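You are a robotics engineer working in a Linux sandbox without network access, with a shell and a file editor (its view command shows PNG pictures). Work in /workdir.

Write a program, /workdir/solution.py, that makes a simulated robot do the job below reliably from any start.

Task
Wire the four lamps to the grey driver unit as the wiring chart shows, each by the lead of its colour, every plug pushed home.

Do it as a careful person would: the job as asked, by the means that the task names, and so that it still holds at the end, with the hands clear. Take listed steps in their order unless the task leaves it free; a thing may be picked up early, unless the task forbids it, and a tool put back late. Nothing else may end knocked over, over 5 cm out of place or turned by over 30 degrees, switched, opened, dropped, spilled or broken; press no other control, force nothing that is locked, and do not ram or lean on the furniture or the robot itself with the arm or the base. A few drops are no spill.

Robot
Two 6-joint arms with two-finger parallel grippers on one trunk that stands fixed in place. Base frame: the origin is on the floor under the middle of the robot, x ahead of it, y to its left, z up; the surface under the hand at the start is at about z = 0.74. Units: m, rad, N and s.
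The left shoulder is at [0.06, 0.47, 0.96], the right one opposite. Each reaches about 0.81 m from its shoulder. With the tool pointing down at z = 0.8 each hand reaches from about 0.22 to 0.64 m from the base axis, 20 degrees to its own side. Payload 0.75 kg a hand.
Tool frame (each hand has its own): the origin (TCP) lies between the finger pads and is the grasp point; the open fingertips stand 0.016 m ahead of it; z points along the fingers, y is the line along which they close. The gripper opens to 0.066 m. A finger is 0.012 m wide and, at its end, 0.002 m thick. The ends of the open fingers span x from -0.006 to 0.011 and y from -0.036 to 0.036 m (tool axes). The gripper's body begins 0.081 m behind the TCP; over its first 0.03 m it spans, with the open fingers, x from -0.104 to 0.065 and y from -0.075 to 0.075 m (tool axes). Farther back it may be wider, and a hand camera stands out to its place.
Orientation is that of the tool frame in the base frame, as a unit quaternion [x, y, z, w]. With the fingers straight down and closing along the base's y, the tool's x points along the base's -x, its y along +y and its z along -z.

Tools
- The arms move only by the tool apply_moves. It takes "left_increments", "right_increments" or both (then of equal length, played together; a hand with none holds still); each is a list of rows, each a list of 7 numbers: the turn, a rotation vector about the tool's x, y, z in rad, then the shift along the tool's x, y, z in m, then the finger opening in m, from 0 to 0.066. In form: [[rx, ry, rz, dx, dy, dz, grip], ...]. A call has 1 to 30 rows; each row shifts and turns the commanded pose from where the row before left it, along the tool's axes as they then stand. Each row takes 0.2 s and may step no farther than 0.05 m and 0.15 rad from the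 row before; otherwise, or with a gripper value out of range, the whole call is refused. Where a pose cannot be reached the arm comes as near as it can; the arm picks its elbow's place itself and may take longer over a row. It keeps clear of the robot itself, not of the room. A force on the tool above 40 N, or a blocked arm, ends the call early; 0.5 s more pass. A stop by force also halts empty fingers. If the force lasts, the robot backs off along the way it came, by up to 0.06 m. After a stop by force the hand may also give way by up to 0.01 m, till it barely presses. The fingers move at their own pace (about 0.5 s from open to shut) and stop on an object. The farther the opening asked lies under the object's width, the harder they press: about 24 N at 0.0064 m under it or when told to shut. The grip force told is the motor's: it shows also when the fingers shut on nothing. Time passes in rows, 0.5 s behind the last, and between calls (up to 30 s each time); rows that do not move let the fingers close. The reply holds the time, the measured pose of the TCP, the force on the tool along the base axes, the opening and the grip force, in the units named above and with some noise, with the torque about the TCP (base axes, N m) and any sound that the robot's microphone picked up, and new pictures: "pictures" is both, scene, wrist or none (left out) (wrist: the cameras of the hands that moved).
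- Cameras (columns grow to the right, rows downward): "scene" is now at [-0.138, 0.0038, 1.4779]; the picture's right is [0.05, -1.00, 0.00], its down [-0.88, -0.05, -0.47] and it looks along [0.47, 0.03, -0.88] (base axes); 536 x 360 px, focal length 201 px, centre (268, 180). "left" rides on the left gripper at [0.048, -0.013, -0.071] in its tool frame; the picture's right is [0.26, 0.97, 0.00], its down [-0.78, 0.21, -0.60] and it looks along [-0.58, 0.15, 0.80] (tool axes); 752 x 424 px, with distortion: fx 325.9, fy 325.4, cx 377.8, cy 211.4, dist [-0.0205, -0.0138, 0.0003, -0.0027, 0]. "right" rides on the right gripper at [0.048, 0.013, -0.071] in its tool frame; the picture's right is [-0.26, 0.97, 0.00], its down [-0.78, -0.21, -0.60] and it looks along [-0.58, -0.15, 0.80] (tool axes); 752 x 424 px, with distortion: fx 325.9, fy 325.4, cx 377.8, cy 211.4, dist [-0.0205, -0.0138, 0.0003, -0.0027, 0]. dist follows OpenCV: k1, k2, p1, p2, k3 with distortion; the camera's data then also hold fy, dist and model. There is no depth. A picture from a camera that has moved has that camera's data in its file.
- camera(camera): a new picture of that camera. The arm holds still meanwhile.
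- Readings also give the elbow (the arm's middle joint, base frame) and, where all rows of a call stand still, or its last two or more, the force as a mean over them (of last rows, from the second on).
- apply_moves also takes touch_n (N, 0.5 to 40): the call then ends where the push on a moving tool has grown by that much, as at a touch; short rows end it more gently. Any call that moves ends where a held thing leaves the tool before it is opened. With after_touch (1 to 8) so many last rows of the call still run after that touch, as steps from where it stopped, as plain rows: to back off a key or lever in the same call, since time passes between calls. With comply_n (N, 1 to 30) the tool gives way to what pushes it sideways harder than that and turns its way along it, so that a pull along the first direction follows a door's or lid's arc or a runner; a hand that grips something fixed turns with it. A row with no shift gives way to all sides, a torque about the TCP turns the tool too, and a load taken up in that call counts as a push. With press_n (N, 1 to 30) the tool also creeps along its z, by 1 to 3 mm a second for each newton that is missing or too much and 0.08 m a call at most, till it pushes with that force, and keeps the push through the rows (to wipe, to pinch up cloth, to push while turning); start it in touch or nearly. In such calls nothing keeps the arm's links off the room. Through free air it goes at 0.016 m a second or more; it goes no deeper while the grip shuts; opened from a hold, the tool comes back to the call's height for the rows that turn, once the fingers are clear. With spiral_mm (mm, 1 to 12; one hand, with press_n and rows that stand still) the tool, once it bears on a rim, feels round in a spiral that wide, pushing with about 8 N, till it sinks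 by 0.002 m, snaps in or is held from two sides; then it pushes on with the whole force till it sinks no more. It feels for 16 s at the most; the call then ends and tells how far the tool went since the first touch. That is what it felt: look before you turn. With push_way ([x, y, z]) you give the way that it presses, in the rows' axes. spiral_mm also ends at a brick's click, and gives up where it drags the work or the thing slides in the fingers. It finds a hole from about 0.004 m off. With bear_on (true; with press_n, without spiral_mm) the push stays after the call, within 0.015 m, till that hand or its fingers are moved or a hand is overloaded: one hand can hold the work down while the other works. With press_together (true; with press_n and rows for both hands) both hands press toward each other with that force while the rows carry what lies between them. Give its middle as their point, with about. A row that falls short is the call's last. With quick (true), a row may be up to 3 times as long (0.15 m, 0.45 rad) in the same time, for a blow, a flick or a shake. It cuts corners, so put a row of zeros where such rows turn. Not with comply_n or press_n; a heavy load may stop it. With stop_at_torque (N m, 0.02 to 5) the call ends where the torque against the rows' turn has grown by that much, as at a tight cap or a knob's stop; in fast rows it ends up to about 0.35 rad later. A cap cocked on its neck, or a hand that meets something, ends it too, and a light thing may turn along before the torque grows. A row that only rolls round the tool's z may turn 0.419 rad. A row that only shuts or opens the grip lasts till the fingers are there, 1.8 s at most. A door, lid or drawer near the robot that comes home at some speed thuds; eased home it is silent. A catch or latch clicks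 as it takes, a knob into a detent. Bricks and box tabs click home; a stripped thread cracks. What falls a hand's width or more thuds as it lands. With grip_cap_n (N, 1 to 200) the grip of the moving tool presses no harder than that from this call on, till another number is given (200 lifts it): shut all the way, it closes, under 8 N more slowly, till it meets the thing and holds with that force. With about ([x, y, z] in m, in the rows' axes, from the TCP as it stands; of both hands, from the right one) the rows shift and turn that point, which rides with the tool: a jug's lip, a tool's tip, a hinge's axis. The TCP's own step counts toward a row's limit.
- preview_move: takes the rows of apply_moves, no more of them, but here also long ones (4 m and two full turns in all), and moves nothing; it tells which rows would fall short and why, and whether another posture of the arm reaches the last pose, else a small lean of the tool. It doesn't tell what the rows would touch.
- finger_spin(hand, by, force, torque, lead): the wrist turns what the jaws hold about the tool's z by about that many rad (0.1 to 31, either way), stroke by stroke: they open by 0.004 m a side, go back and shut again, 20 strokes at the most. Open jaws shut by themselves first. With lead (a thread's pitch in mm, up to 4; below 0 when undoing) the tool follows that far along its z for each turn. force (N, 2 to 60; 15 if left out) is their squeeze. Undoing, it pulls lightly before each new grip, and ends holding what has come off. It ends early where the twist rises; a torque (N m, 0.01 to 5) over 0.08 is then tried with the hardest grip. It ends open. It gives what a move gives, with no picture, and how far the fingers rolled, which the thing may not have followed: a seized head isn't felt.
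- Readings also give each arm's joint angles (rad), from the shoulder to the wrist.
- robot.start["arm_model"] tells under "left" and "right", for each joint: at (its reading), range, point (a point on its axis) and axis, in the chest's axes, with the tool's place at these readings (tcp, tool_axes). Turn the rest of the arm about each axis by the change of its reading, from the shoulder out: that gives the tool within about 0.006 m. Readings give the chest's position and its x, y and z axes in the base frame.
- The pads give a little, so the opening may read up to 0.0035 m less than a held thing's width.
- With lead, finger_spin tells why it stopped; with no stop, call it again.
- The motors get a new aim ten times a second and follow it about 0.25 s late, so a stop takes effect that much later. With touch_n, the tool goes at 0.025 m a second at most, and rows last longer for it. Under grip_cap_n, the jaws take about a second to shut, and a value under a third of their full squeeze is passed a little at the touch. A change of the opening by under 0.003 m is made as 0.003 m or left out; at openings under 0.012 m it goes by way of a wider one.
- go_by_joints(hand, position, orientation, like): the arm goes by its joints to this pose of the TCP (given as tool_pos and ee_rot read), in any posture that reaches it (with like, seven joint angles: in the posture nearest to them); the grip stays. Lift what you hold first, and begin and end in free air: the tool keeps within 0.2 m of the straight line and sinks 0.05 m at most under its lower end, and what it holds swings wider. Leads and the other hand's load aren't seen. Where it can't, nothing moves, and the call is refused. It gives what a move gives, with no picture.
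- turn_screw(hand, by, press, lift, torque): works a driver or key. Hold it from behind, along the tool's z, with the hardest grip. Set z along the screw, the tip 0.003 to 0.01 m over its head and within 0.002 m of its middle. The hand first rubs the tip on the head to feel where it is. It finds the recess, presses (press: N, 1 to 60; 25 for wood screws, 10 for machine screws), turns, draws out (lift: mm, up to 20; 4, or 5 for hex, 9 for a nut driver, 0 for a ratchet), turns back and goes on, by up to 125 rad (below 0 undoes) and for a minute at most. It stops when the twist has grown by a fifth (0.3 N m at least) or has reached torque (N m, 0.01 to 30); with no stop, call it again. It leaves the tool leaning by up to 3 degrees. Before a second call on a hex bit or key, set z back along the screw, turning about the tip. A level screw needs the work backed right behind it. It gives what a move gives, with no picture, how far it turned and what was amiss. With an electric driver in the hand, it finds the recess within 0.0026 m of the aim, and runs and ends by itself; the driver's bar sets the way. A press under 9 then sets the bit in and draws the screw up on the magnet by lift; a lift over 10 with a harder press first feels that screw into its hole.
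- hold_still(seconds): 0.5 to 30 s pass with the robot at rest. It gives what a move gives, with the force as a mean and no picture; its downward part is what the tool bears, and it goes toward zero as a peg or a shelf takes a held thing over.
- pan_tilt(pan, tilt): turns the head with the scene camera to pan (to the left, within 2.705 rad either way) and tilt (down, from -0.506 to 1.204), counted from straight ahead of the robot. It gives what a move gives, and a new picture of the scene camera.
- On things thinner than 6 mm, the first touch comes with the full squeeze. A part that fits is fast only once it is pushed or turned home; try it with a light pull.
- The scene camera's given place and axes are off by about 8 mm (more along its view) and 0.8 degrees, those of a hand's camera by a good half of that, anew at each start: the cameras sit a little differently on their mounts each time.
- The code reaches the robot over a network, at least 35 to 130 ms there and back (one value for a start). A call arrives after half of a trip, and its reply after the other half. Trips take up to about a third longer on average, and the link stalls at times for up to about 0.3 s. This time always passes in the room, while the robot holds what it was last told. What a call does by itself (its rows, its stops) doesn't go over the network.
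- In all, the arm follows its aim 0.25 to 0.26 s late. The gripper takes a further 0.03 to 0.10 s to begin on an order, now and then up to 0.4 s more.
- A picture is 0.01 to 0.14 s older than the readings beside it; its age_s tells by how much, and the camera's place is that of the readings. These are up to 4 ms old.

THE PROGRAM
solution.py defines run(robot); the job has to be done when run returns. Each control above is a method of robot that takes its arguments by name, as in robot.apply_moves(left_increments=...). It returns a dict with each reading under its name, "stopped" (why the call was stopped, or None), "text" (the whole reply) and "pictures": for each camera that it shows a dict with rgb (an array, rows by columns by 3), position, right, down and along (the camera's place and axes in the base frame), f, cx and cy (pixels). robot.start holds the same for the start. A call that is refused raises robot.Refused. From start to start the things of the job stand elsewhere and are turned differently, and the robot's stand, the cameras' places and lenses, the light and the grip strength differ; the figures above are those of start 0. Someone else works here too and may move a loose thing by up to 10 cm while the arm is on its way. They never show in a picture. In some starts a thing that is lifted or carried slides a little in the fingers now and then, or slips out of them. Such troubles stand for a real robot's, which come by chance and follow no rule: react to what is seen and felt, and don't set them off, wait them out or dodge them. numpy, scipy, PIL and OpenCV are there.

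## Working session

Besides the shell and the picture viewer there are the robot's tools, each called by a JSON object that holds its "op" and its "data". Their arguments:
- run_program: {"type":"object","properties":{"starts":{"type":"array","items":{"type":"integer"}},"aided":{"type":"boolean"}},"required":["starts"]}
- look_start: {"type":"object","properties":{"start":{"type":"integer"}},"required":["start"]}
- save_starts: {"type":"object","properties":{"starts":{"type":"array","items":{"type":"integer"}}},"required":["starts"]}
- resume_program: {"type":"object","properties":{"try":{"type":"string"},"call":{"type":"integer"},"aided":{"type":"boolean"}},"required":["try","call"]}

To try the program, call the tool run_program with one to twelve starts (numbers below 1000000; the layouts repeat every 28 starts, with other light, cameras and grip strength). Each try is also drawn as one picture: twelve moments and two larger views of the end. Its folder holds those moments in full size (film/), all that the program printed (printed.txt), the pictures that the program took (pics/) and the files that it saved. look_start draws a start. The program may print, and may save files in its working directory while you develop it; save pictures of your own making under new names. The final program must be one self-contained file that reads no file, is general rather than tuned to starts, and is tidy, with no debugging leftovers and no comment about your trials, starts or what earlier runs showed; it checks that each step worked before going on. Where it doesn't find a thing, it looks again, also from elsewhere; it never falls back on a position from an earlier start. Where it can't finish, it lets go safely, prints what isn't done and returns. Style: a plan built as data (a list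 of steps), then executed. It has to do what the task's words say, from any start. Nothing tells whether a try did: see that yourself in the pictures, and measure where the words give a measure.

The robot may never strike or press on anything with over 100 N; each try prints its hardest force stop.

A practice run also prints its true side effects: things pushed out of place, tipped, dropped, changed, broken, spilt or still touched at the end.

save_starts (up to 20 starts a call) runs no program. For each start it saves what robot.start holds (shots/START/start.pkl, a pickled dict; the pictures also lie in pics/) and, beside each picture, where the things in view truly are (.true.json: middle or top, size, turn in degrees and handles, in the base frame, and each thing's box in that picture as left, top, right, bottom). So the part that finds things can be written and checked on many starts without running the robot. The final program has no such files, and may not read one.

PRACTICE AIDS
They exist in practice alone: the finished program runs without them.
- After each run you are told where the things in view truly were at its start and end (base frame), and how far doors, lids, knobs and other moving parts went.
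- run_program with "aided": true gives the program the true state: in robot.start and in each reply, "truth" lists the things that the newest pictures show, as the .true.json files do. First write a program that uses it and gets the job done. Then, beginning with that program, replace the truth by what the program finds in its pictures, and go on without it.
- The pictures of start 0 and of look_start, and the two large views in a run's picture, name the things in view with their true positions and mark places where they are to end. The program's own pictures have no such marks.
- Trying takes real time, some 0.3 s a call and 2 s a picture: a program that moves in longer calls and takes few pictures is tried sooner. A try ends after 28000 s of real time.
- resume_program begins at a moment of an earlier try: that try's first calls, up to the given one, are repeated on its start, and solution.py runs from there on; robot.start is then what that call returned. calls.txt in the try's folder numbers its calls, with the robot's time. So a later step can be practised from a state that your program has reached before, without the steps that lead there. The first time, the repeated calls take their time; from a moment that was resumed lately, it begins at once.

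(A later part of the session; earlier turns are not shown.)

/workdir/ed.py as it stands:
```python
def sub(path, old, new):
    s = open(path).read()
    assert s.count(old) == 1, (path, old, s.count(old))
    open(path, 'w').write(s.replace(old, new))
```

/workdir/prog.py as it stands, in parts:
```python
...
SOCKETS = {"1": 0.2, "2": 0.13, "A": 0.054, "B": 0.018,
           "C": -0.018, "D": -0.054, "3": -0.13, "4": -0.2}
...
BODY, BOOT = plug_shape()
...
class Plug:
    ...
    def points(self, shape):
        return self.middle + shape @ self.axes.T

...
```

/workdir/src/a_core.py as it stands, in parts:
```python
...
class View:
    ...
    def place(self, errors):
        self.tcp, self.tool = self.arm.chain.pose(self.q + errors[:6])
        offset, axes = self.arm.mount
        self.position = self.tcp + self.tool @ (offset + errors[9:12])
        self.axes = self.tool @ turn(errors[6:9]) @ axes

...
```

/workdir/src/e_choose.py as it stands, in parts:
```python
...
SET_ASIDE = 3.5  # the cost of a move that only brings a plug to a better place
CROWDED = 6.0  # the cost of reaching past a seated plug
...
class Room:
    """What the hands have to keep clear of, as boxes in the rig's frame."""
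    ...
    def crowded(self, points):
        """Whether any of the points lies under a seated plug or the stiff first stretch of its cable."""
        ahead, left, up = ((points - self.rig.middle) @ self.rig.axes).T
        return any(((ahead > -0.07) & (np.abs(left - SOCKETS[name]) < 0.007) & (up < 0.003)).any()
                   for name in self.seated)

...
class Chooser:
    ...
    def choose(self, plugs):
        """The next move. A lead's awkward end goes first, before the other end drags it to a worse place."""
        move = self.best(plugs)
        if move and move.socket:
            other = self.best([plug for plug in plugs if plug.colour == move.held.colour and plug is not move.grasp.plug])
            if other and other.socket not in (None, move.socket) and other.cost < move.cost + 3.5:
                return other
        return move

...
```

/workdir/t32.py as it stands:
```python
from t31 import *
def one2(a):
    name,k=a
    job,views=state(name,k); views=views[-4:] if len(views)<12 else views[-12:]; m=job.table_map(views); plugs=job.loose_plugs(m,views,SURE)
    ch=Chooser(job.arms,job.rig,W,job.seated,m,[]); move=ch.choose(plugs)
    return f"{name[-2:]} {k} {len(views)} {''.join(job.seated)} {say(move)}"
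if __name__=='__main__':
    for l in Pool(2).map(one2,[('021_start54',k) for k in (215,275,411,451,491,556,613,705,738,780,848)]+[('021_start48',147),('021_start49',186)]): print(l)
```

```bash
cd /workdir && python - <<'EOF'
from ed import sub
sub('src/e_choose.py', '''        """The next move. A lead's awkward end goes first, before the other end drags it to a worse place."""
''', '''        """The next move. A lead's awkward end goes first, before the other end drags it off or hems it in."""
''')
sub('src/e_choose.py', '''            if other and other.socket not in (None, move.socket) and other.cost < move.cost + 3.5:
                return other
''', '''            if other and other.socket != move.socket:
                under_row = Room(self.rig, SOCKETS).crowded(other.grasp.plug.points(BODY))
                if other.cost < move.cost + (CROWDED if under_row else SET_ASIDE * bool(other.socket)):
                    return other
''')
EOF
python t32.py; ./b.sh
```

```text
54 215 4 B31 blue [ 0.31  -0.134] -89 right t30 r0 w0 spot[0. 0. 0.] -> C [ 0.487 -0.033] 0 cost 5.3 5.4
54 275 4 B31C green [ 0.464 -0.039] 0 left t30 r0 w-24 spot[-44.   4.  -1.] -> None [ 0.41  -0.075] 0 cost 1.9 5.6
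54 411 4 31B blue [ 0.407 -0.112] -102 right t20 r0 w0 spot[0. 0. 0.] -> C [ 0.487 -0.033] 0 cost 0.5 1.1
54 451 4 31BC green [0.307 0.243] 89 left t30 r0 w0 spot[0. 0. 0.] -> D [ 0.487 -0.069] 0 cost 0.5 2.3
54 491 4 31BCD green [ 0.476 -0.071] 32 right t30 r0 w0 spot[-45.  -0.   0.] -> None [ 0.41  -0.195] 60 cost 2.3 6.4
54 556 12 31BCD green [ 0.474 -0.072] 52 right t30 r0 w-40 spot[-61.  14.  -0.] -> None [ 0.41  -0.195] 30 cost 3.1 7.2
54 613 12 31BCDA green [ 0.474 -0.072] 51 right t30 r0 w-24 spot[-44.   3.  -0.] -> None [ 0.41  -0.195] 30 cost 3.0 7.1
54 705 12 31BCDA2 green [ 0.474 -0.072] 51 right t30 r0 w-40 spot[-61.  13.  -1.] -> None [ 0.41  -0.195] 30 cost 3.0 7.1
54 738 4 3CBA21 green [ 0.473 -0.073] 52 right t30 r-12 w-15 spot[0. 0. 0.] -> D [ 0.487 -0.069] 0 cost 1.2 1.2
54 780 4 3CBA21D green [ 0.473 -0.027] -2 right t30 r12 w0 spot[-9. -0. -0.] -> 4 [ 0.488 -0.215] 0 cost 2.3 8.3
54 848 12 3CBA21D green [ 0.473 -0.027] -2 right t30 r0 w8 spot[-65.  -4.  -1.] -> None [ 0.41  -0.165] 0 cost 2.3 6.3
48 147 4 D4 yellow [0.398 0.161] 94 left t30 r0 w0 spot[0. 0. 0.] -> B [0.489 0.01 ] 1 cost 0.3 0.7
49 186 4 A23 yellow [0.405 0.129] 57 left t30 r0 w0 spot[0. 0. 0.] -> B [0.488 0.002] 0 cost 4.9 5.3
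built
```

{"op": "run_program", "data": {"starts": [57,58,59,60,61,62,63,64,67,69,70,71]}}

```text
start 57: the program ran to its end; ended at 608 s after 400 calls; force stops 0; side effects: none; picture: runs/022_start57/film.png
truly, at the start (base frame, m): blue lead middle [0.253, -0.011, 0.743]; blue plug middle [0.252, 0.182, 0.746], turned -135.0 degrees; blue plug middle [0.25, -0.204, 0.746], turned -53.0 degrees; red lead middle [0.303, 0.003, 0.743]; red plug middle [0.283, 0.195, 0.746], turned -124.0 degrees; red plug middle [0.318, -0.189, 0.746], turned -45.0 degrees; green lead middle [0.37, -0.146, 0.743]; green plug middle [0.355, 0.047, 0.746], turned -118.0 degrees; green plug middle [0.38, -0.338, 0.746], turned -43.0 degrees; yellow lead middle [0.429, 0.037, 0.743]; yellow plug middle [0.473, 0.225, 0.746], turned -149.0 degrees; yellow plug middle [0.38, -0.149, 0.746], turned -64.0 degrees; frosted lens middle [0.378, 0.28, 0.746], turned -90.0 degrees; socket lid middle [0.522, -0.405, 0.794], turned to -0.0 degrees (shut 0.0, open 115.0); brown mailer left inner wall middle [0.343, -0.427, 0.741], turned to 0.0 degrees (shut 90.0, open 0.0); reflector middle [0.288, 0.335, 0.75], turned -90.0 degrees
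truly, at the end (base frame, m): blue lead middle [0.396, 0.026, 0.77]; blue plug middle [0.487, 0.135, 0.782], turned 13.0 degrees; blue plug middle [0.487, -0.083, 0.782], turned -160.0 degrees; red lead middle [0.382, 0.025, 0.763]; red plug middle [0.487, 0.065, 0.782], turned -24.0 degrees; red plug middle [0.487, -0.011, 0.782], turned 92.0 degrees; green lead middle [0.388, -0.186, 0.763]; green plug middle [0.488, -0.119, 0.782], turned 56.0 degrees; yellow lead middle [0.387, -0.122, 0.762]; yellow plug middle [0.487, -0.046, 0.782], turned 85.0 degrees; reflector middle [0.288, 0.335, 0.75], turned -90.0 degrees; heat sink middle [0.398, 0.415, 0.763], turned -90.0 degrees; brown mailer left inner wall middle [0.343, -0.427, 0.741], turned to 0.0 degrees (shut 90.0, open 0.0); brown mailer left wall top middle [0.343, -0.464, 0.741], turned to 0.0 degrees (shut 90.0, open 0.0); led module middle [0.288, 0.505, 0.744], turned -90.0 degrees; brown mailer left outer wall middle [0.343, -0.502, 0.741], turned to -0.0 degrees (shut 90.0, open 0.0)
truly, parts that move: socket lid turns from 0 (shut) to 115 (open) degrees: -0 at the start, -0 to -0 on the way, -0 at the end; brown mailer left inner wall turns from 90 (shut) to 0 (open) degrees: 0 at the start, 0 to 0 on the way, 0 at the end; brown mailer left wall top turns from 90 (shut) to 0 (open) degrees: 0 at the start, 0 to 0 on the way, 0 at the end; brown mailer left outer wall turns from 90 (shut) to 0 (open) degrees: -0 at the start, -0 to -0 on the way, -0 at the end; brown mailer left front ear turns from 90 (shut) to 0 (open) degrees: -0 at the start, -0 to -0 on the way, -0 at the end; brown mailer left back ear turns from 90 (shut) to 0 (open) degrees: 0 at the start, 0 to 0 on the way, 0 at the end

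start 58: the program ran to its end; ended at 581 s after 398 calls; force stops 0; side effects: none; picture: runs/022_start58/film.png
truly, at the start (base frame, m): blue lead middle [0.327, 0.169, 0.743]; blue plug middle [0.336, 0.361, 0.746], turned -131.0 degrees; blue plug middle [0.317, -0.024, 0.746], turned -67.0 degrees; red lead middle [0.41, 0.171, 0.743]; red plug middle [0.379, 0.361, 0.746], turned -159.0 degrees; red plug middle [0.435, -0.018, 0.746], turned -76.0 degrees; green lead middle [0.341, 0.036, 0.743]; green plug middle [0.353, 0.228, 0.746], turned -132.0 degrees; green plug middle [0.323, -0.156, 0.746], turned -55.0 degrees; yellow lead middle [0.413, 0.047, 0.744]; yellow plug middle [0.443, 0.233, 0.746], turned 111.0 degrees; yellow plug middle [0.364, -0.139, 0.746], turned -18.0 degrees; frosted lens middle [0.378, 0.43, 0.746], turned -90.0 degrees; brown mailer left inner wall middle [0.343, -0.277, 0.741], turned to 0.0 degrees (shut 90.0, open 0.0); bezel middle [0.488, 0.465, 0.75], turned -90.0 degrees; reflector middle [0.288, 0.485, 0.75], turned -90.0 degrees
truly, at the end (base frame, m): blue lead middle [0.397, 0.176, 0.766]; blue plug middle [0.487, 0.285, 0.782], turned -180.0 degrees; blue plug middle [0.488, 0.067, 0.782], turned 40.0 degrees; red lead middle [0.407, 0.147, 0.762]; red plug middle [0.488, 0.215, 0.782], turned 112.0 degrees; red plug middle [0.488, 0.139, 0.782], turned 22.0 degrees; green lead middle [0.387, -0.042, 0.763]; green plug middle [0.487, 0.031, 0.782], turned -24.0 degrees; green plug middle [0.487, -0.115, 0.782], turned 168.0 degrees; yellow lead middle [0.402, 0.056, 0.761]; yellow plug middle [0.487, 0.103, 0.782], turned -53.0 degrees; yellow plug middle [0.487, -0.045, 0.782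], turned 128.0 degrees; brown mailer left front ear middle [0.256, -0.366, 0.741], turned to -0.0 degrees (shut 90.0, open 0.0); brown mailer left outer wall middle [0.343, -0.352, 0.741], turned to -0.0 degrees (shut 90.0, open 0.0); frosted lens middle [0.378, 0.431, 0.746], turned -90.0 degrees; reflector middle [0.288, 0.485, 0.75], turned -90.0 degrees
truly, parts that move: brown mailer left inner wall turns from 90 (shut) to 0 (open) degrees: 0 at the start, 0 to 0 on the way, 0 at the end; brown mailer left front ear turns from 90 (shut) to 0 (open) degrees: -0 at the start, -0 to -0 on the way, -0 at the end; brown mailer left outer wall turns from 90 (shut) to 0 (open) degrees: -0 at the start, -0 to -0 on the way, -0 at the end; brown mailer front wall turns from 90 (shut) to 0 (open) degrees: 0 at the start, 0 to 0 on the way, 0 at the end; socket lid turns from 0 (shut) to 115 (open) degrees: -0 at the start, -0 to -0 on the way, -0 at the end; brown mailer left wall top turns from 90 (shut) to 0 (open) degrees: 0 at the start, 0 to 0 on the way, 0 at the end

start 59: the program ran to its end; ended at 667 s after 460 calls; force stops 2, the hardest at 41 N; side effects: none; picture: runs/022_start59/film.png
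truly, at the start (base frame, m): blue lead middle [0.366, 0.12, 0.743]; blue plug middle [0.354, 0.313, 0.746], turned -132.0 degrees; blue plug middle [0.374, -0.072, 0.746], turned -50.0 degrees; red lead middle [0.273, 0.136, 0.743]; red plug middle [0.302, -0.055, 0.746], turned -26.0 degrees; green lead middle [0.31, -0.007, 0.743]; green plug middle [0.334, 0.186, 0.746], turned -109.0 degrees; green plug middle [0.264, -0.193, 0.746], turned -93.0 degrees; yellow lead middle [0.443, -0.009, 0.743]; yellow plug middle [0.455, 0.183, 0.746], turned -139.0 degrees; yellow plug middle [0.425, -0.201, 0.746], turned -54.0 degrees; brown mailer left inner wall middle [0.343, -0.327, 0.741], turned to 0.0 degrees (shut 90.0, open 0.0); socket lid middle [0.522, -0.305, 0.794], turned to -0.0 degrees (shut 0.0, open 115.0); red sample socket middle [0.518, -0.305, 0.768], turned -90.0 degrees; brown mailer left wall top middle [0.343, -0.364, 0.741], turned to 0.0 degrees (shut 90.0, open 0.0); frosted lens middle [0.378, 0.38, 0.746], turned -90.0 degrees
truly, at the end (base frame, m): blue lead middle [0.4, 0.122, 0.76]; blue plug middle [0.487, 0.018, 0.782], turned -91.0 degrees; red lead middle [0.382, 0.127, 0.763]; red plug middle [0.487, 0.165, 0.782], turned -30.0 degrees; red plug middle [0.487, 0.089, 0.782], turned 155.0 degrees; green lead middle [0.387, -0.088, 0.763]; green plug middle [0.487, -0.018, 0.782], turned 85.0 degrees; yellow lead middle [0.417, 0.01, 0.772]; yellow plug middle [0.487, 0.053, 0.782], turned -25.0 degrees; yellow plug middle [0.487, -0.094, 0.782], turned -77.0 degrees; reflector middle [0.288, 0.435, 0.75], turned -90.0 degrees; brown mailer left outer wall middle [0.343, -0.402, 0.741], turned to -0.0 degrees (shut 90.0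, open 0.0); brown mailer left wall top middle [0.343, -0.364, 0.741], turned to 0.0 degrees (shut 90.0, open 0.0); frosted lens middle [0.378, 0.38, 0.746], turned -90.0 degrees; brown mailer left front ear middle [0.256, -0.416, 0.741], turned to -0.0 degrees (shut 90.0, open 0.0); brown mailer left inner wall middle [0.343, -0.327, 0.741], turned to 0.0 degrees (shut 90.0, open 0.0)
truly, parts that move: brown mailer left inner wall turns from 90 (shut) to 0 (open) degrees: 0 at the start, 0 to 0 on the way, 0 at the end; socket lid turns from 0 (shut) to 115 (open) degrees: -0 at the start, -0 to -0 on the way, -0 at the end; brown mailer left wall top turns from 90 (shut) to 0 (open) degrees: 0 at the start, 0 to 0 on the way, 0 at the end; brown mailer left outer wall turns from 90 (shut) to 0 (open) degrees: -0 at the start, -0 to -0 on the way, -0 at the end; brown mailer left front ear turns from 90 (shut) to 0 (open) degrees: -0 at the start, -0 to -0 on the way, -0 at the end; brown mailer left back ear turns from 90 (shut) to 0 (open) degrees: 0 at the start, 0 to 0 on the way, 0 at the end; brown mailer front wall turns from 90 (shut) to 0 (open) degrees: 0 at the start, 0 to 0 on the way, 0 at the end

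start 60: the program ran to its end; ended at 1245 s after 851 calls; force stops 1, the hardest at 40 N; side effects: none; picture: runs/022_start60/film.png
truly, at the start (base frame, m): blue lead middle [0.301, 0.105, 0.743]; blue plug middle [0.28, 0.297, 0.746], turned -129.0 degrees; blue plug middle [0.318, -0.087, 0.746], turned -47.0 degrees; red lead middle [0.365, 0.113, 0.743]; red plug middle [0.35, 0.306, 0.746], turned -121.0 degrees; red plug middle [0.371, -0.079, 0.746], turned -61.0 degrees; green lead middle [0.378, -0.075, 0.743]; green plug middle [0.339, 0.114, 0.746], turned -89.0 degrees; green plug middle [0.431, -0.261, 0.746], turned -46.0 degrees; yellow lead middle [0.453, 0.131, 0.743]; yellow plug middle [0.457, 0.324, 0.746], turned -136.0 degrees; yellow plug middle [0.444, -0.062, 0.746], turned -52.0 degrees; frosted lens middle [0.378, 0.38, 0.746], turned -90.0 degrees; brown mailer left inner wall middle [0.343, -0.327, 0.741], turned to 0.0 degrees (shut 90.0, open 0.0); reflector middle [0.288, 0.435, 0.75], turned -90.0 degrees; bezel middle [0.488, 0.415, 0.75], turned -90.0 degrees
truly, at the end (base frame, m): blue lead middle [0.383, 0.118, 0.758]; blue plug middle [0.487, 0.235, 0.782], turned -146.0 degrees; blue plug middle [0.441, -0.017, 0.751], turned -108.0 degrees; red lead middle [0.427, 0.06, 0.77]; red plug middle [0.486, 0.164, 0.782], turned 144.0 degrees; red plug middle [0.488, 0.089, 0.782], turned 88.0 degrees; green lead middle [0.429, -0.062, 0.768]; green plug middle [0.487, -0.019, 0.782], turned -89.0 degrees; green plug middle [0.461, -0.194, 0.746], turned 89.0 degrees; yellow lead middle [0.426, -0.02, 0.782]; yellow plug middle [0.487, 0.053, 0.781], turned 101.0 degrees; yellow plug middle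 [0.485, -0.096, 0.782], turned -88.0 degrees; brown mailer left outer wall middle [0.343, -0.402, 0.741], turned to -0.0 degrees (shut 90.0, open 0.0); brown mailer left front ear middle [0.256, -0.416, 0.741], turned to -0.0 degrees (shut 90.0, open 0.0); brown mailer left wall top middle [0.343, -0.364, 0.741], turned to 0.0 degrees (shut 90.0, open 0.0); brown mailer left inner wall middle [0.343, -0.327, 0.741], turned to 0.0 degrees (shut 90.0, open 0.0)
truly, parts that move: brown mailer left inner wall turns from 90 (shut) to 0 (open) degrees: 0 at the start, 0 to 0 on the way, 0 at the end; brown mailer left outer wall turns from 90 (shut) to 0 (open) degrees: -0 at the start, -0 to -0 on the way, -0 at the end; brown mailer left front ear turns from 90 (shut) to 0 (open) degrees: -0 at the start, -0 to -0 on the way, -0 at the end; brown mailer left wall top turns from 90 (shut) to 0 (open) degrees: 0 at the start, 0 to 0 on the way, 0 at the end; socket lid turns from 0 (shut) to 115 (open) degrees: -0 at the start, -0 to -0 on the way, -0 at the end
 - _T0 > _MOST_TIME: raise RuntimeError("development guard")
                                                                   ^^^^^^^^^^^^^^^^^^^^^^^^^^^^^^^^^^^^^^^
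RuntimeError: development guard

start 61: the program ran to its end; ended at 692 s after 467 calls; force stops 0; side effects: none; picture: runs/022_start61/film.png
truly, at the start (base frame, m): blue lead middle [0.243, -0.031, 0.743]; blue plug middle [0.261, 0.161, 0.746], turned -141.0 degrees; red lead middle [0.297, 0.087, 0.743]; red plug middle [0.312, 0.28, 0.746], turned -134.0 degrees; red plug middle [0.277, -0.104, 0.746], turned -56.0 degrees; green lead middle [0.435, 0.122, 0.743]; green plug middle [0.452, 0.314, 0.746], turned -109.0 degrees; green plug middle [0.421, -0.07, 0.746], turned -66.0 degrees; yellow lead middle [0.45, -0.036, 0.743]; yellow plug middle [0.449, 0.157, 0.746], turned -135.0 degrees; yellow plug middle [0.445, -0.228, 0.746], turned -51.0 degrees; socket lid middle [0.522, -0.305, 0.794], turned to -0.0 degrees (shut 0.0, open 115.0); brown mailer left inner wall middle [0.343, -0.327, 0.741], turned to 0.0 degrees (shut 90.0, open 0.0); red sample socket middle [0.518, -0.305, 0.768], turned -90.0 degrees; brown mailer left wall top middle [0.343, -0.364, 0.741], turned to 0.0 degrees (shut 90.0, open 0.0); frosted lens middle [0.378, 0.38, 0.746], turned -90.0 degrees
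truly, at the end (base frame, m): blue lead middle [0.397, 0.124, 0.769]; blue plug middle [0.487, 0.017, 0.782], turned -95.0 degrees; red lead middle [0.382, 0.126, 0.762]; red plug middle [0.488, 0.165, 0.782], turned 167.0 degrees; red plug middle [0.487, 0.089, 0.782], turned 177.0 degrees; green lead middle [0.387, -0.087, 0.768]; green plug middle [0.487, -0.018, 0.782], turned 86.0 degrees; yellow lead middle [0.451, -0.044, 0.763]; yellow plug middle [0.487, 0.053, 0.782], turned -76.0 degrees; yellow plug middle [0.487, -0.095, 0.783], turned -158.0 degrees; reflector middle [0.288, 0.435, 0.75], turned -90.0 degrees; brown mailer left front ear middle [0.256, -0.416, 0.741], turned to -0.0 degrees (shut 90.0, open 0.0); brown mailer left outer wall middle [0.343, -0.402, 0.741], turned to -0.0 degrees (shut 90.0, open 0.0); brown mailer left wall top middle [0.343, -0.364, 0.741], turned to 0.0 degrees (shut 90.0, open 0.0); frosted lens middle [0.378, 0.38, 0.746], turned -90.0 degrees; brown mailer left inner wall middle [0.343, -0.327, 0.741], turned to 0.0 degrees (shut 90.0, open 0.0)
truly, parts that move: socket lid turns from 0 (shut) to 115 (open) degrees: -0 at the start, -0 to -0 on the way, -0 at the end; brown mailer left inner wall turns from 90 (shut) to 0 (open) degrees: 0 at the start, 0 to 0 on the way, 0 at the end; brown mailer left wall top turns from 90 (shut) to 0 (open) degrees: 0 at the start, 0 to 0 on the way, 0 at the end; brown mailer left outer wall turns from 90 (shut) to 0 (open) degrees: -0 at the start, -0 to -0 on the way, -0 at the end; brown mailer left front ear turns from 90 (shut) to 0 (open) degrees: -0 at the start, -0 to -0 on the way, -0 at the end; brown mailer left back ear turns from 90 (shut) to 0 (open) degrees: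 0 at the start, 0 to 0 on the way, 0 at the end; brown mailer front wall turns from 90 (shut) to 0 (open) degrees: 0 at the start, 0 to 0 on the way, 0 at the end

start 62: the program ran to its end; ended at 705 s after 474 calls; force stops 0; side effects: none; picture: runs/022_start62/film.png
truly, at the start (base frame, m): blue lead middle [0.232, 0.103, 0.743]; blue plug middle [0.242, -0.089, 0.746], turned -50.0 degrees; red lead middle [0.281, 0.085, 0.743]; red plug middle [0.28, 0.277, 0.746], turned -130.0 degrees; red plug middle [0.276, -0.108, 0.746], turned -51.0 degrees; green lead middle [0.355, 0.084, 0.744]; green plug middle [0.322, 0.269, 0.746], turned -166.0 degrees; green plug middle [0.424, -0.092, 0.746], turned 162.0 degrees; yellow lead middle [0.353, -0.014, 0.743]; yellow plug middle [0.373, 0.177, 0.746], turned -141.0 degrees; yellow plug middle [0.329, -0.205, 0.746], turned -60.0 degrees; frosted lens middle [0.378, 0.38, 0.746], turned -90.0 degrees; socket lid middle [0.522, -0.305, 0.794], turned to -0.0 degrees (shut 0.0, open 115.0); brown mailer left inner wall middle [0.343, -0.327, 0.741], turned to 0.0 degrees (shut 90.0, open 0.0); reflector middle [0.288, 0.435, 0.75], turned -90.0 degrees; bezel middle [0.488, 0.415, 0.75], turned -90.0 degrees
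truly, at the end (base frame, m): blue lead middle [0.397, 0.125, 0.768]; blue plug middle [0.488, 0.017, 0.782], turned -93.0 degrees; red lead middle [0.382, 0.126, 0.762]; red plug middle [0.487, 0.165, 0.782], turned -78.0 degrees; red plug middle [0.487, 0.089, 0.782], turned 115.0 degrees; green lead middle [0.388, -0.085, 0.766]; green plug middle [0.487, -0.018, 0.782], turned 83.0 degrees; yellow lead middle [0.412, -0.06, 0.769]; yellow plug middle [0.488, 0.053, 0.782], turned -104.0 degrees; yellow plug middle [0.487, -0.095, 0.782], turned -40.0 degrees; reflector middle [0.288, 0.435, 0.75], turned -90.0 degrees; brown mailer left outer wall middle [0.343, -0.402, 0.741], turned to -0.0 degrees (shut 90.0, open 0.0); brown mailer left front ear middle [0.256, -0.416, 0.741], turned to -0.0 degrees (shut 90.0, open 0.0); brown mailer left wall top middle [0.343, -0.364, 0.741], turned to 0.0 degrees (shut 90.0, open 0.0); frosted lens middle [0.378, 0.38, 0.746], turned -90.0 degrees; brown mailer left inner wall middle [0.343, -0.327, 0.741], turned to 0.0 degrees (shut 90.0, open 0.0)
truly, parts that move: socket lid turns from 0 (shut) to 115 (open) degrees: -0 at the start, -0 to -0 on the way, -0 at the end; brown mailer left inner wall turns from 90 (shut) to 0 (open) degrees: 0 at the start, 0 to 0 on the way, 0 at the end; brown mailer left outer wall turns from 90 (shut) to 0 (open) degrees: -0 at the start, -0 to -0 on the way, -0 at the end; brown mailer left front ear turns from 90 (shut) to 0 (open) degrees: -0 at the start, -0 to -0 on the way, -0 at the end; brown mailer left wall top turns from 90 (shut) to 0 (open) degrees: 0 at the start, 0 to 0 on the way, 0 at the end; brown mailer left back ear turns from 90 (shut) to 0 (open) degrees: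 0 at the start, 0 to 0 on the way, 0 at the end; brown mailer front wall turns from 90 (shut) to 0 (open) degrees: 0 at the start, 0 to 0 on the way, 0 at the end

start 63: the program ran to its end; ended at 630 s after 418 calls; force stops 0; side effects: none; picture: runs/022_start63/film.png
truly, at the start (base frame, m): blue lead middle [0.231, 0.123, 0.743]; blue plug middle [0.25, -0.068, 0.746], turned -47.0 degrees; red lead middle [0.32, 0.057, 0.743]; red plug middle [0.306, 0.249, 0.746], turned -126.0 degrees; red plug middle [0.329, -0.136, 0.746], turned -47.0 degrees; green lead middle [0.415, 0.198, 0.743]; green plug middle [0.459, 0.386, 0.746], turned -128.0 degrees; green plug middle [0.366, 0.012, 0.746], turned -59.0 degrees; yellow lead middle [0.433, 0.066, 0.743]; yellow plug middle [0.419, 0.258, 0.746], turned -127.0 degrees; yellow plug middle [0.442, -0.127, 0.746], turned -51.0 degrees; brown mailer left inner wall middle [0.343, -0.227, 0.741], turned to 0.0 degrees (shut 90.0, open 0.0); socket lid middle [0.522, -0.205, 0.794], turned to -0.0 degrees (shut 0.0, open 115.0); frosted lens middle [0.378, 0.48, 0.746], turned -90.0 degrees; red sample socket middle [0.518, -0.205, 0.768], turned -90.0 degrees; brown mailer left wall top middle [0.343, -0.264, 0.741], turned to 0.0 degrees (shut 90.0, open 0.0)
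truly, at the end (base frame, m): blue lead middle [0.397, 0.225, 0.769]; blue plug middle [0.487, 0.117, 0.782], turned 145.0 degrees; red lead middle [0.382, 0.225, 0.762]; red plug middle [0.487, 0.189, 0.782], turned -76.0 degrees; green lead middle [0.387, 0.014, 0.763]; green plug middle [0.487, 0.081, 0.782], turned -20.0 degrees; green plug middle [0.487, -0.064, 0.782], turned -95.0 degrees; yellow lead middle [0.387, 0.079, 0.762]; yellow plug middle [0.487, 0.153, 0.782], turned -154.0 degrees; yellow plug middle [0.487, 0.005, 0.782], turned 88.0 degrees; brown mailer middle [0.343, -0.43, 0.741], turned -90.0 degrees; brown mailer front wall middle [0.255, -0.43, 0.741], turned to 0.0 degrees (shut 90.0, open 0.0); brown mailer left front ear middle [0.256, -0.316, 0.741], turned to -0.0 degrees (shut 90.0, open 0.0); frosted lens middle [0.378, 0.48, 0.746], turned -90.0 degrees; brown mailer left outer wall middle [0.343, -0.302, 0.741], turned to -0.0 degrees (shut 90.0, open 0.0); reflector middle [0.288, 0.535, 0.75], turned -90.0 degrees
truly, parts that move: brown mailer left inner wall turns from 90 (shut) to 0 (open) degrees: 0 at the start, 0 to 0 on the way, 0 at the end; socket lid turns from 0 (shut) to 115 (open) degrees: -0 at the start, -0 to -0 on the way, -0 at the end; brown mailer left wall top turns from 90 (shut) to 0 (open) degrees: 0 at the start, 0 to 0 on the way, 0 at the end; brown mailer front wall turns from 90 (shut) to 0 (open) degrees: 0 at the start, 0 to 0 on the way, 0 at the end; brown mailer left front ear turns from 90 (shut) to 0 (open) degrees: -0 at the start, -0 to -0 on the way, -0 at the end; brown mailer left outer wall turns from 90 (shut) to 0 (open) degrees: -0 at the start, -0 to -0 on the way, -0 at the end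; brown mailer back wall turns from 90 (shut) to 0 (open) degrees: -0 at the start, -0 to -0 on the way, -0 at the end; brown mailer left back ear turns from 90 (shut) to 0 (open) degrees: 0 at the start, 0 to 0 on the way, 0 at the end

start 64: the program ran to its end; ended at 629 s after 443 calls; force stops 0; side effects: none; picture: runs/022_start64/film.png
truly, at the start (base frame, m): blue lead middle [0.336, -0.038, 0.743]; blue plug middle [0.32, 0.154, 0.746], turned -126.0 degrees; blue plug middle [0.349, -0.231, 0.746], turned -51.0 degrees; red lead middle [0.409, 0.109, 0.743]; red plug middle [0.369, 0.297, 0.746], turned -118.0 degrees; red plug middle [0.444, -0.081, 0.746], turned -39.0 degrees; green lead middle [0.301, 0.047, 0.743]; green plug middle [0.301, 0.241, 0.746], turned -107.0 degrees; green plug middle [0.302, -0.145, 0.746], turned -63.0 degrees; yellow lead middle [0.468, -0.027, 0.743]; yellow plug middle [0.445, 0.164, 0.746], turned -128.0 degrees; yellow plug middle [0.487, -0.219, 0.746], turned -44.0 degrees; brown mailer left inner wall middle [0.343, -0.327, 0.741], turned to 0.0 degrees (shut 90.0, open 0.0); socket lid middle [0.522, -0.305, 0.794], turned to -0.0 degrees (shut 0.0, open 115.0); red sample socket middle [0.518, -0.305, 0.768], turned -90.0 degrees; brown mailer left wall top middle [0.343, -0.364, 0.741], turned to 0.0 degrees (shut 90.0, open 0.0)
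truly, at the end (base frame, m): blue lead middle [0.397, 0.127, 0.767]; blue plug middle [0.487, 0.235, 0.783], turned 0.0 degrees; blue plug middle [0.487, 0.018, 0.782], turned -94.0 degrees; red lead middle [0.385, 0.115, 0.76]; red plug middle [0.487, 0.165, 0.782], turned 5.0 degrees; red plug middle [0.488, 0.089, 0.782], turned -91.0 degrees; green lead middle [0.387, -0.091, 0.764]; green plug middle [0.487, -0.018, 0.782], turned 85.0 degrees; green plug middle [0.488, -0.165, 0.783], turned 178.0 degrees; yellow lead middle [0.393, -0.001, 0.761]; yellow plug middle [0.487, 0.054, 0.782], turned 76.0 degrees; yellow plug middle [0.488, -0.095, 0.782], turned 96.0 degrees; reflector middle [0.288, 0.435, 0.75], turned -90.0 degrees; brown mailer left outer wall middle [0.343, -0.402, 0.741], turned to -0.0 degrees (shut 90.0, open 0.0); frosted lens middle [0.379, 0.385, 0.746], turned -89.0 degrees; brown mailer left front ear middle [0.256, -0.416, 0.741], turned to -0.0 degrees (shut 90.0, open 0.0)
truly, parts that move: brown mailer left inner wall turns from 90 (shut) to 0 (open) degrees: 0 at the start, 0 to 0 on the way, 0 at the end; socket lid turns from 0 (shut) to 115 (open) degrees: -0 at the start, -0 to -0 on the way, -0 at the end; brown mailer left wall top turns from 90 (shut) to 0 (open) degrees: 0 at the start, 0 to 0 on the way, 0 at the end; brown mailer left outer wall turns from 90 (shut) to 0 (open) degrees: -0 at the start, -0 to -0 on the way, -0 at the end; brown mailer left front ear turns from 90 (shut) to 0 (open) degrees: -0 at the start, -0 to -0 on the way, -0 at the end

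start 67: the program ran to its end; ended at 639 s after 418 calls; force stops 0; side effects: none; picture: runs/022_start67/film.png
truly, at the start (base frame, m): blue lead middle [0.267, -0.059, 0.743]; blue plug middle [0.246, 0.133, 0.746], turned -130.0 degrees; blue plug middle [0.285, -0.25, 0.746], turned -47.0 degrees; red lead middle [0.298, 0.087, 0.743]; red plug middle [0.304, 0.28, 0.746], turned -132.0 degrees; red plug middle [0.288, -0.105, 0.746], turned -53.0 degrees; green lead middle [0.389, -0.041, 0.743]; green plug middle [0.369, 0.15, 0.746], turned -100.0 degrees; green plug middle [0.429, -0.23, 0.746], turned -47.0 degrees; yellow lead middle [0.391, 0.127, 0.743]; yellow plug middle [0.387, 0.32, 0.746], turned -120.0 degrees; yellow plug middle [0.389, -0.066, 0.746], turned -72.0 degrees; brown mailer left inner wall middle [0.343, -0.327, 0.741], turned to 0.0 degrees (shut 90.0, open 0.0); socket lid middle [0.522, -0.305, 0.794], turned to -0.0 degrees (shut 0.0, open 115.0); red sample socket middle [0.518, -0.305, 0.768], turned -90.0 degrees; frosted lens middle [0.378, 0.38, 0.746], turned -90.0 degrees
truly, at the end (base frame, m): blue lead middle [0.396, 0.125, 0.769]; blue plug middle [0.487, 0.235, 0.782], turned 51.0 degrees; blue plug middle [0.487, 0.018, 0.782], turned -94.0 degrees; red lead middle [0.382, 0.124, 0.763]; red plug middle [0.487, 0.165, 0.782], turned 4.0 degrees; red plug middle [0.487, 0.089, 0.782], turned -159.0 degrees; green lead middle [0.387, -0.092, 0.763]; green plug middle [0.487, -0.018, 0.782], turned 85.0 degrees; green plug middle [0.487, -0.165, 0.783], turned -167.0 degrees; yellow lead middle [0.388, -0.024, 0.761]; yellow plug middle [0.487, 0.053, 0.782], turned -49.0 degrees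; yellow plug middle [0.488, -0.095, 0.782], turned -161.0 degrees; reflector middle [0.288, 0.435, 0.75], turned -90.0 degrees; brown mailer left outer wall middle [0.343, -0.402, 0.741], turned to -0.0 degrees (shut 90.0, open 0.0); brown mailer left front ear middle [0.256, -0.416, 0.741], turned to -0.0 degrees (shut 90.0, open 0.0); brown mailer left wall top middle [0.343, -0.364, 0.741], turned to 0.0 degrees (shut 90.0, open 0.0)
truly, parts that move: brown mailer left inner wall turns from 90 (shut) to 0 (open) degrees: 0 at the start, 0 to 0 on the way, 0 at the end; socket lid turns from 0 (shut) to 115 (open) degrees: -0 at the start, -0 to -0 on the way, -0 at the end; brown mailer left outer wall turns from 90 (shut) to 0 (open) degrees: -0 at the start, -0 to -0 on the way, -0 at the end; brown mailer left front ear turns from 90 (shut) to 0 (open) degrees: -0 at the start, -0 to -0 on the way, -0 at the end; brown mailer left wall top turns from 90 (shut) to 0 (open) degrees: 0 at the start, 0 to 0 on the way, 0 at the end

start 69: the program ran to its end; ended at 581 s after 400 calls; force stops 0; side effects: none; picture: runs/022_start69/film.png
truly, at the start (base frame, m): blue lead middle [0.311, -0.046, 0.746]; blue plug middle [0.373, 0.137, 0.746], turned 71.0 degrees; blue plug middle [0.251, -0.228, 0.746], turned -156.0 degrees; red lead middle [0.281, 0.101, 0.743]; red plug middle [0.254, 0.292, 0.746], turned -122.0 degrees; red plug middle [0.303, -0.091, 0.746], turned -56.0 degrees; green lead middle [0.339, 0.121, 0.743]; green plug middle [0.314, 0.312, 0.746], turned -115.0 degrees; green plug middle [0.359, -0.071, 0.746], turned -37.0 degrees; yellow lead middle [0.44, -0.089, 0.743]; yellow plug middle [0.449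, 0.104, 0.746], turned -138.0 degrees; yellow plug middle [0.427, -0.281, 0.746], turned -53.0 degrees; brown mailer left inner wall middle [0.343, -0.327, 0.741], turned to 0.0 degrees (shut 90.0, open 0.0); socket lid middle [0.522, -0.305, 0.794], turned to -0.0 degrees (shut 0.0, open 115.0); red sample socket middle [0.518, -0.305, 0.768], turned -90.0 degrees; brown mailer left wall top middle [0.343, -0.364, 0.741], turned to 0.0 degrees (shut 90.0, open 0.0)
truly, at the end (base frame, m): blue lead middle [0.404, 0.109, 0.767]; blue plug middle [0.487, 0.016, 0.783], turned 99.0 degrees; red lead middle [0.382, 0.126, 0.763]; red plug middle [0.487, 0.165, 0.782], turned -9.0 degrees; red plug middle [0.488, 0.089, 0.782], turned -81.0 degrees; green lead middle [0.401, -0.056, 0.769]; green plug middle [0.487, -0.018, 0.782], turned 89.0 degrees; yellow lead middle [0.388, -0.023, 0.761]; yellow plug middle [0.487, 0.053, 0.782], turned 89.0 degrees; yellow plug middle [0.487, -0.095, 0.782], turned -152.0 degrees; reflector middle [0.288, 0.435, 0.75], turned -90.0 degrees; brown mailer left outer wall middle [0.343, -0.402, 0.741], turned to -0.0 degrees (shut 90.0, open 0.0); brown mailer left front ear middle [0.256, -0.416, 0.741], turned to -0.0 degrees (shut 90.0, open 0.0); brown mailer left wall top middle [0.343, -0.364, 0.741], turned to 0.0 degrees (shut 90.0, open 0.0); frosted lens middle [0.378, 0.38, 0.746], turned -90.0 degrees; brown mailer left inner wall middle [0.343, -0.327, 0.741], turned to 0.0 degrees (shut 90.0, open 0.0)
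truly, parts that move: brown mailer left inner wall turns from 90 (shut) to 0 (open) degrees: 0 at the start, 0 to 0 on the way, 0 at the end; socket lid turns from 0 (shut) to 115 (open) degrees: -0 at the start, -0 to -0 on the way, -0 at the end; brown mailer left wall top turns from 90 (shut) to 0 (open) degrees: 0 at the start, 0 to 0 on the way, 0 at the end; brown mailer left outer wall turns from 90 (shut) to 0 (open) degrees: -0 at the start, -0 to -0 on the way, -0 at the end; brown mailer left front ear turns from 90 (shut) to 0 (open) degrees: -0 at the start, -0 to -0 on the way, -0 at the end; brown mailer left back ear turns from 90 (shut) to 0 (open) degrees: 0 at the start, 0 to 0 on the way, 0 at the end; brown mailer front wall turns from 90 (shut) to 0 (open) degrees: 0 at the start, 0 to 0 on the way, 0 at the end

start 70: the program ran to its end; ended at 723 s after 493 calls; force stops 0; side effects: none; picture: runs/022_start70/film.png
truly, at the start (base frame, m): blue lead middle [0.228, 0.003, 0.743]; blue plug middle [0.227, 0.196, 0.746], turned -136.0 degrees; blue plug middle [0.225, -0.189, 0.746], turned -53.0 degrees; red lead middle [0.331, -0.093, 0.744]; red plug middle [0.283, 0.093, 0.747], turned 105.0 degrees; red plug middle [0.373, -0.281, 0.746], turned -13.0 degrees; green lead middle [0.319, 0.064, 0.743]; green plug middle [0.366, 0.251, 0.746], turned -123.0 degrees; green plug middle [0.266, -0.122, 0.746], turned -53.0 degrees; yellow lead middle [0.46, -0.096, 0.743]; yellow plug middle [0.432, 0.094, 0.746], turned -127.0 degrees; yellow plug middle [0.483, -0.288, 0.746], turned -42.0 degrees; brown mailer left inner wall middle [0.343, -0.377, 0.741], turned to 0.0 degrees (shut 90.0, open 0.0);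 socket lid middle [0.522, -0.355, 0.794], turned to -0.0 degrees (shut 0.0, open 115.0); brown mailer left wall top middle [0.343, -0.414, 0.741], turned to 0.0 degrees (shut 90.0, open 0.0); frosted lens middle [0.378, 0.33, 0.746], turned -90.0 degrees
truly, at the end (base frame, m): blue lead middle [0.397, 0.076, 0.769]; blue plug middle [0.488, 0.185, 0.782], turned 12.0 degrees; blue plug middle [0.487, -0.033, 0.782], turned 94.0 degrees; red lead middle [0.382, 0.072, 0.762]; red plug middle [0.487, 0.115, 0.783], turned -19.0 degrees; red plug middle [0.488, 0.039, 0.782], turned 62.0 degrees; green lead middle [0.386, -0.142, 0.764]; green plug middle [0.487, -0.069, 0.781], turned 144.0 degrees; yellow lead middle [0.387, -0.073, 0.762]; yellow plug middle [0.487, 0.003, 0.782], turned 96.0 degrees; yellow plug middle [0.487, -0.145, 0.782], turned -159.0 degrees; reflector middle [0.288, 0.385, 0.75], turned -90.0 degrees; brown mailer left wall top middle [0.343, -0.414, 0.741], turned to 0.0 degrees (shut 90.0, open 0.0); brown mailer left inner wall middle [0.343, -0.377, 0.741], turned to 0.0 degrees (shut 90.0, open 0.0); brown mailer left outer wall middle [0.343, -0.452, 0.741], turned to -0.0 degrees (shut 90.0, open 0.0); brown mailer left front ear middle [0.256, -0.466, 0.741], turned to -0.0 degrees (shut 90.0, open 0.0)
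truly, parts that move: brown mailer left inner wall turns from 90 (shut) to 0 (open) degrees: 0 at the start, 0 to 0 on the way, 0 at the end; socket lid turns from 0 (shut) to 115 (open) degrees: -0 at the start, -0 to -0 on the way, -0 at the end; brown mailer left wall top turns from 90 (shut) to 0 (open) degrees: 0 at the start, 0 to 0 on the way, 0 at the end; brown mailer left outer wall turns from 90 (shut) to 0 (open) degrees: -0 at the start, -0 to -0 on the way, -0 at the end; brown mailer left front ear turns from 90 (shut) to 0 (open) degrees: -0 at the start, -0 to -0 on the way, -0 at the end; brown mailer left back ear turns from 90 (shut) to 0 (open) degrees: 0 at the start, 0 to 0 on the way, 0 at the end

start 71: the program ran to its end; ended at 757 s after 510 calls; force stops 0; side effects: none; picture: runs/022_start71/film.png
truly, at the start (base frame, m): blue lead middle [0.341, -0.141, 0.744]; blue plug middle [0.373, 0.047, 0.746], turned 152.0 degrees; blue plug middle [0.3, -0.329, 0.746], turned -43.0 degrees; red lead middle [0.375, -0.151, 0.743]; red plug middle [0.312, 0.031, 0.746], turned -98.0 degrees; red plug middle [0.422, -0.337, 0.746], turned -37.0 degrees; green lead middle [0.337, 0.015, 0.744]; green plug middle [0.313, 0.205, 0.746], turned -143.0 degrees; green plug middle [0.339, -0.179, 0.747], turned 99.0 degrees; yellow lead middle [0.43, -0.012, 0.743]; yellow plug middle [0.429, 0.181, 0.746], turned -135.0 degrees; yellow plug middle [0.426, -0.204, 0.746], turned -51.0 degrees; frosted lens middle [0.378, 0.28, 0.746], turned -90.0 degrees; socket lid middle [0.522, -0.405, 0.794], turned to -0.0 degrees (shut 0.0, open 115.0); brown mailer left inner wall middle [0.343, -0.427, 0.741], turned to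 0.0 degrees (shut 90.0, open 0.0); red sample socket middle [0.518, -0.405, 0.768], turned -90.0 degrees
truly, at the end (base frame, m): blue lead middle [0.419, -0.003, 0.771]; blue plug middle [0.487, 0.134, 0.782], turned 18.0 degrees; blue plug middle [0.487, -0.083, 0.782], turned -150.0 degrees; red lead middle [0.426, -0.023, 0.776]; red plug middle [0.488, 0.065, 0.782], turned -91.0 degrees; red plug middle [0.487, -0.012, 0.782], turned 91.0 degrees; green lead middle [0.402, -0.161, 0.764]; yellow lead middle [0.389, -0.111, 0.758]; yellow plug middle [0.487, -0.047, 0.781], turned 130.0 degrees; heat sink middle [0.398, 0.415, 0.763], turned -90.0 degrees; reflector middle [0.288, 0.335, 0.75], turned -90.0 degrees; brown mailer left inner wall middle [0.343, -0.427, 0.741], turned to 0.0 degrees (shut 90.0, open 0.0); brown mailer left wall top middle [0.343, -0.464, 0.741], turned to 0.0 degrees (shut 90.0, open 0.0); led module middle [0.288, 0.505, 0.744], turned -90.0 degrees; brown mailer left outer wall middle [0.343, -0.502, 0.741], turned to -0.0 degrees (shut 90.0, open 0.0); brown mailer left front ear middle [0.256, -0.516, 0.741], turned to -0.0 degrees (shut 90.0, open 0.0)
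truly, parts that move: socket lid turns from 0 (shut) to 115 (open) degrees: -0 at the start, -0 to -0 on the way, -0 at the end; brown mailer left inner wall turns from 90 (shut) to 0 (open) degrees: 0 at the start, 0 to 0 on the way, 0 at the end; brown mailer left wall top turns from 90 (shut) to 0 (open) degrees: 0 at the start, 0 to 0 on the way, 0 at the end; brown mailer left outer wall turns from 90 (shut) to 0 (open) degrees: -0 at the start, -0 to -0 on the way, -0 at the end; brown mailer left front ear turns from 90 (shut) to 0 (open) degrees: -0 at the start, -0 to -0 on the way, -0 at the end
```

```bash
cd /workdir && python sum.py '022*' | grep -v -E "^\[[0-9]+\] [a-z][LR] [^:]*: (g1[0-9.]+ )?E snap@[0-9]+ \[[^]]*\]$" | cut -c1-250
```

```text
== runs/022_start57
[349] bR t30 r-12 w0 a0 >C s0 c0.7: E snap@17 [C 0.99 -0.3] [1 0.97 0.6] [2 0.94 0.5] [A 0.98 -1.0] [B 0.96 -0.8] [C 1.00 -0.2] [D 1.00 -0.3] [3 0.98 0.0] [4 0.98 0.0]
[400] calls 400 real 1339 cpu 69 clock 608.3
== runs/022_start58
[346] bL t30 r0 w0 a0 >C s0 c0.7: E snap@20 [C 0.98 -0.4] [1 0.97 0.3] [2 0.93 0.3] [A 0.98 -0.6] [B 0.97 0.0] [C 0.99 -0.5] [D 0.99 -0.1] [3 0.97 0.2] [4 0.98 0.2]
[398] calls 398 real 1371 cpu 67 clock 581.2
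== runs/022_start59
[315] rL t30 r12 w15 a0 >2 s0 c1.6: FAIL the left hand was stopped: stopped in row 1 (lef
[340] rL t20 r12 w0 a-9 >2 s0 c2.8: FAIL the left hand was stopped: stopped in row 1 (lef
[406] rL t30 r0 w0 a0 >A s0 c0.6: E snap@20 [A 0.98 -0.2] [1 0.97 0.4] [2 0.96 0.3] [A 0.99 -0.2] [B 0.98 -0.0] [C 0.98 -0.3] [D 0.98 -0.1] [3 0.99 -0.5] [4 0.98 -0.1]
[460] calls 460 real 1472 cpu 75 clock 667.3
== runs/022_start60
[350] bL t30 r0 w0 a0 >C s-12 c5.5: g13.5 FAIL the plug cannot be brought to its socket as it i [C 0.00 0.0]
[382] bL t30 r0 w0 a0 >C s-12 c4.4: held0.04 FAIL the plug is not to be seen in the fingers [C 0.00 0.0]
[415] bL t30 r0 w0 a0 >C s-12 c7.6: g13.5 held0.49 held0.42 E STOP held0.53 d-4.7 held0.09 FAIL the plug is not to be seen in the fingers {thud} [C 0.00 0.0]
[481] bL t30 r0 w0 a-45 >None s0 c13.1 set_aside: g4.0 FAIL the left hand was stopped: stopped in row 4 (lef
[520] bL t30 r0 w0 a0 >C s-12 c12.5: FAIL the fingers do not get down beside the plug
[555] bL t20 r0 w-15 a-19 >None s0 c13.3 set_aside: g7.3 {pop} [4 0.97 -2.9] [3 0.99 -1.8] [D 0.00 0.0] [B 0.99 -1.1] [A 0.98 -2.4] [2 0.93 -1.2] [1 0.99 -0.5]
[588] rL t30 r0 w0 a0 >A s1 c0.0 press: miss@23/9.3 [A 0.95 -0.4]
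[610] gR t30 r0 w0 a0 >4 s5 c0.0 press: miss@23/10.9 [4 0.98 0.1]
[642] gR t30 r0 w0 a-9 >D s0 c2.3: FAIL the plug is not where it was seen
[672] gR t30 r0 w15 a-9 >D s0 c4.4: FAIL the plug is not where it was seen
[701] gR t20 r0 w0 a0 >D s12 c5.9: g16.8 FAIL the fingers do not hold the plug alone
[722] gR t30 r12 w0 a0 >D s12 c7.0: FAIL the plug is not where it was seen
[735] gR t30 r-12 w15 a-9 >D s0 c7.8: g16.8 FAIL the fingers do not hold the plug alone
[758] gR t30 r0 w-15 a0 >D s12 c7.6: g16.8 FAIL the fingers do not hold the plug alone
[796] gR t20 r0 w-15 a0 >D s12 c9.3: held0.44 held0.48 E STOP held0.36 d6.3 held0.49 held0.36 E snap@17 {pop snap} [4 0.00 0.0] [3 0.96 -2.0] [D 0.99 -0.5] [B 0.99 -0.8]
[851] calls 851 real 2817 cpu 120 clock 1245.3
== runs/022_start61
[270] rL t30 r0 w0 a0 >A s0 c0.3: FAIL the plug cannot be brought to its socket as it i [A 0.07 -5.3]
[347] bR t30 r-24 w-15 a0 >C s12 c4.1: g16.0 FAIL the fingers do not hold the plug alone
[414] bL t30 r0 w0 a-5 >C s-12 c0.9: E snap@17 [C 0.99 -0.3] [1 0.97 0.9] [2 0.95 0.4] [A 0.97 -0.3] [B 0.97 -0.5] [C 0.98 -0.2] [D 0.88 -0.7] [3 0.88 -0.1] [4 0.98 0.3]
[467] calls 467 real 1486 cpu 79 clock 691.8
== runs/022_start62
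[351] bL t30 r0 w-15 a0 >C s-12 c1.0: FAIL the plug cannot be brought to its socket as it i [C 0.00 0.0]
[383] bL t30 r-12 w0 a-9 >C s0 c2.4: E snap@17 [C 0.99 -0.3] [1 0.98 0.7] [2 0.95 0.4] [A 0.99 -0.6] [B 0.99 -0.5] [C 0.99 -0.2] [D 0.96 -0.2] [3 0.99 -2.7] [4 0.98 0.1]
[433] yR t30 r0 w0 a0 >3 s-6 c0.0 press: miss@20/10.1 [3 0.98 -0.6] [1 0.97 0.6] [2 0.94 0.5] [A 0.99 -0.6] [B 0.99 -0.5] [C 0.99 -0.3] [D 0.96 -0.3] [3 0.99 -0.6] [4 0.98 0.1]
[474] calls 474 real 1553 cpu 78 clock 705.4
== runs/022_start63
[340] bL t30 r12 w24 a-82 >None s0 c7.0 set_aside: g2.4
[367] bL t20 r0 w15 a0 >1 s0 c1.3: E snap@17 [1 0.98 0.6] [1 0.98 0.5] [2 0.96 0.6] [A 0.99 -0.6] [B 0.99 -0.6] [C 0.99 -0.4] [D 0.99 -0.3] [3 0.98 -0.7] [4 0.95 -0.5]
[418] calls 418 real 1415 cpu 70 clock 630.2
== runs/022_start64
[351] gR t30 r0 w0 a0 >4 s0 c0.4: E snap@20 [4 0.97 0.4] [1 0.96 0.8] [2 0.95 0.5] [A 0.99 -0.3] [B 0.97 -0.2] [C 0.98 -1.7] [D 0.97 -0.2] [3 0.99 -0.1] [4 0.98 0.3]
[401] bL t30 r0 w0 a0 >C s12 c0.0 press: miss@23/9.2 [C 0.96 -0.4] [1 0.98 1.0] [2 0.96 0.5] [A 0.99 -0.4] [B 0.97 -0.3] [C 0.97 -0.3] [D 0.98 -0.3] [3 0.99 -0.0] [4 0.98 0.4]
[443] calls 443 real 1413 cpu 70 clock 628.8
== runs/022_start67
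[63] yR t20 r12 w0 a-5 >3 s0 c2.7: FAIL the fingers do not get down beside the plug
[366] bL t30 r0 w0 a0 >C s-12 c0.5: E snap@17 [C 0.96 -0.3] [1 0.97 0.6] [2 0.94 0.5] [A 0.97 -0.3] [B 0.96 0.1] [C 0.99 0.0] [D 0.95 0.0] [3 0.98 0.0] [4 0.98 0.5]
[418] calls 418 real 1376 cpu 73 clock 638.6
== runs/022_start69
[349] rL t30 r0 w0 a0 >A s0 c0.3: E snap@17 [A 0.99 -0.4] [1 0.97 0.6] [2 0.95 0.5] [A 0.98 -0.5] [B 0.99 -0.2] [C 0.99 -0.7] [D 0.99 -0.4] [3 0.99 -0.1] [4 0.99 0.3]
[400] calls 400 real 1369 cpu 69 clock 581.1
== runs/022_start70
[355] bL t30 r12 w15 a0 >1 s0 c1.5: E snap@20 [1 0.96 0.9] [1 0.97 0.8] [2 0.94 0.5] [A 0.99 -1.1] [B 0.99 -1.2] [C 0.99 -0.6] [D 0.96 -1.1] [3 0.98 0.5] [4 0.98 0.7]
[405] rL t30 r0 w0 a0 >A s12 c0.0 press: miss@23/10.6 [A 0.99 -0.7]
[428] yL t30 r0 w0 a0 >B s-9 c0.0 press: miss@23/10.0 [B 0.99 -0.7]
[450] gR t30 r0 w0 a0 >D s-17 c0.0 press: miss@23/10.1 [D 0.98 -1.5] [1 0.97 0.6] [2 0.93 0.7] [A 0.98 -0.6] [B 0.99 -0.8] [C 0.99 -0.6] [D 0.99 -1.2] [3 0.98 0.5] [4 0.98 0.8]
[493] calls 493 real 1487 cpu 75 clock 723.3
== runs/022_start71
[355] bL t20 r-24 w-15 a0 >1 s0 c3.3: E snap@17 [1 0.99 0.3] [1 0.99 0.4] [2 0.98 -1.2] [A 0.99 -1.0] [B 0.96 -1.3] [C 0.99 -0.1] [D 0.99 -0.8] [3 0.98 -0.1] [4 0.98 0.2]
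[404] rL t30 r0 w0 a0 >2 s2 c0.0 press: miss@23/11.2 [2 0.94 0.3]
[427] yR t30 r0 w0 a0 >B s-15 c0.0 press: miss@23/10.1 [B 0.99 -1.1] [1 0.99 0.1] [2 0.95 0.3] [A 0.99 -1.1] [B 0.99 -1.2] [C 0.99 -0.1] [D 0.98 -1.0] [3 0.99 -0.0] [4 0.97 0.2]
[468] rR t30 r0 w0 a0 >A s13 c0.0 press: miss@23/10.4 [A 0.96 -0.5] [1 0.98 0.1] [2 0.94 0.2] [A 0.99 -0.9] [B 0.99 -1.1] [C 0.99 -0.2] [D 0.99 -0.8] [3 0.99 -0.1] [4 0.98 0.2]
[510] calls 510 real 1708 cpu 74 clock 756.6
```

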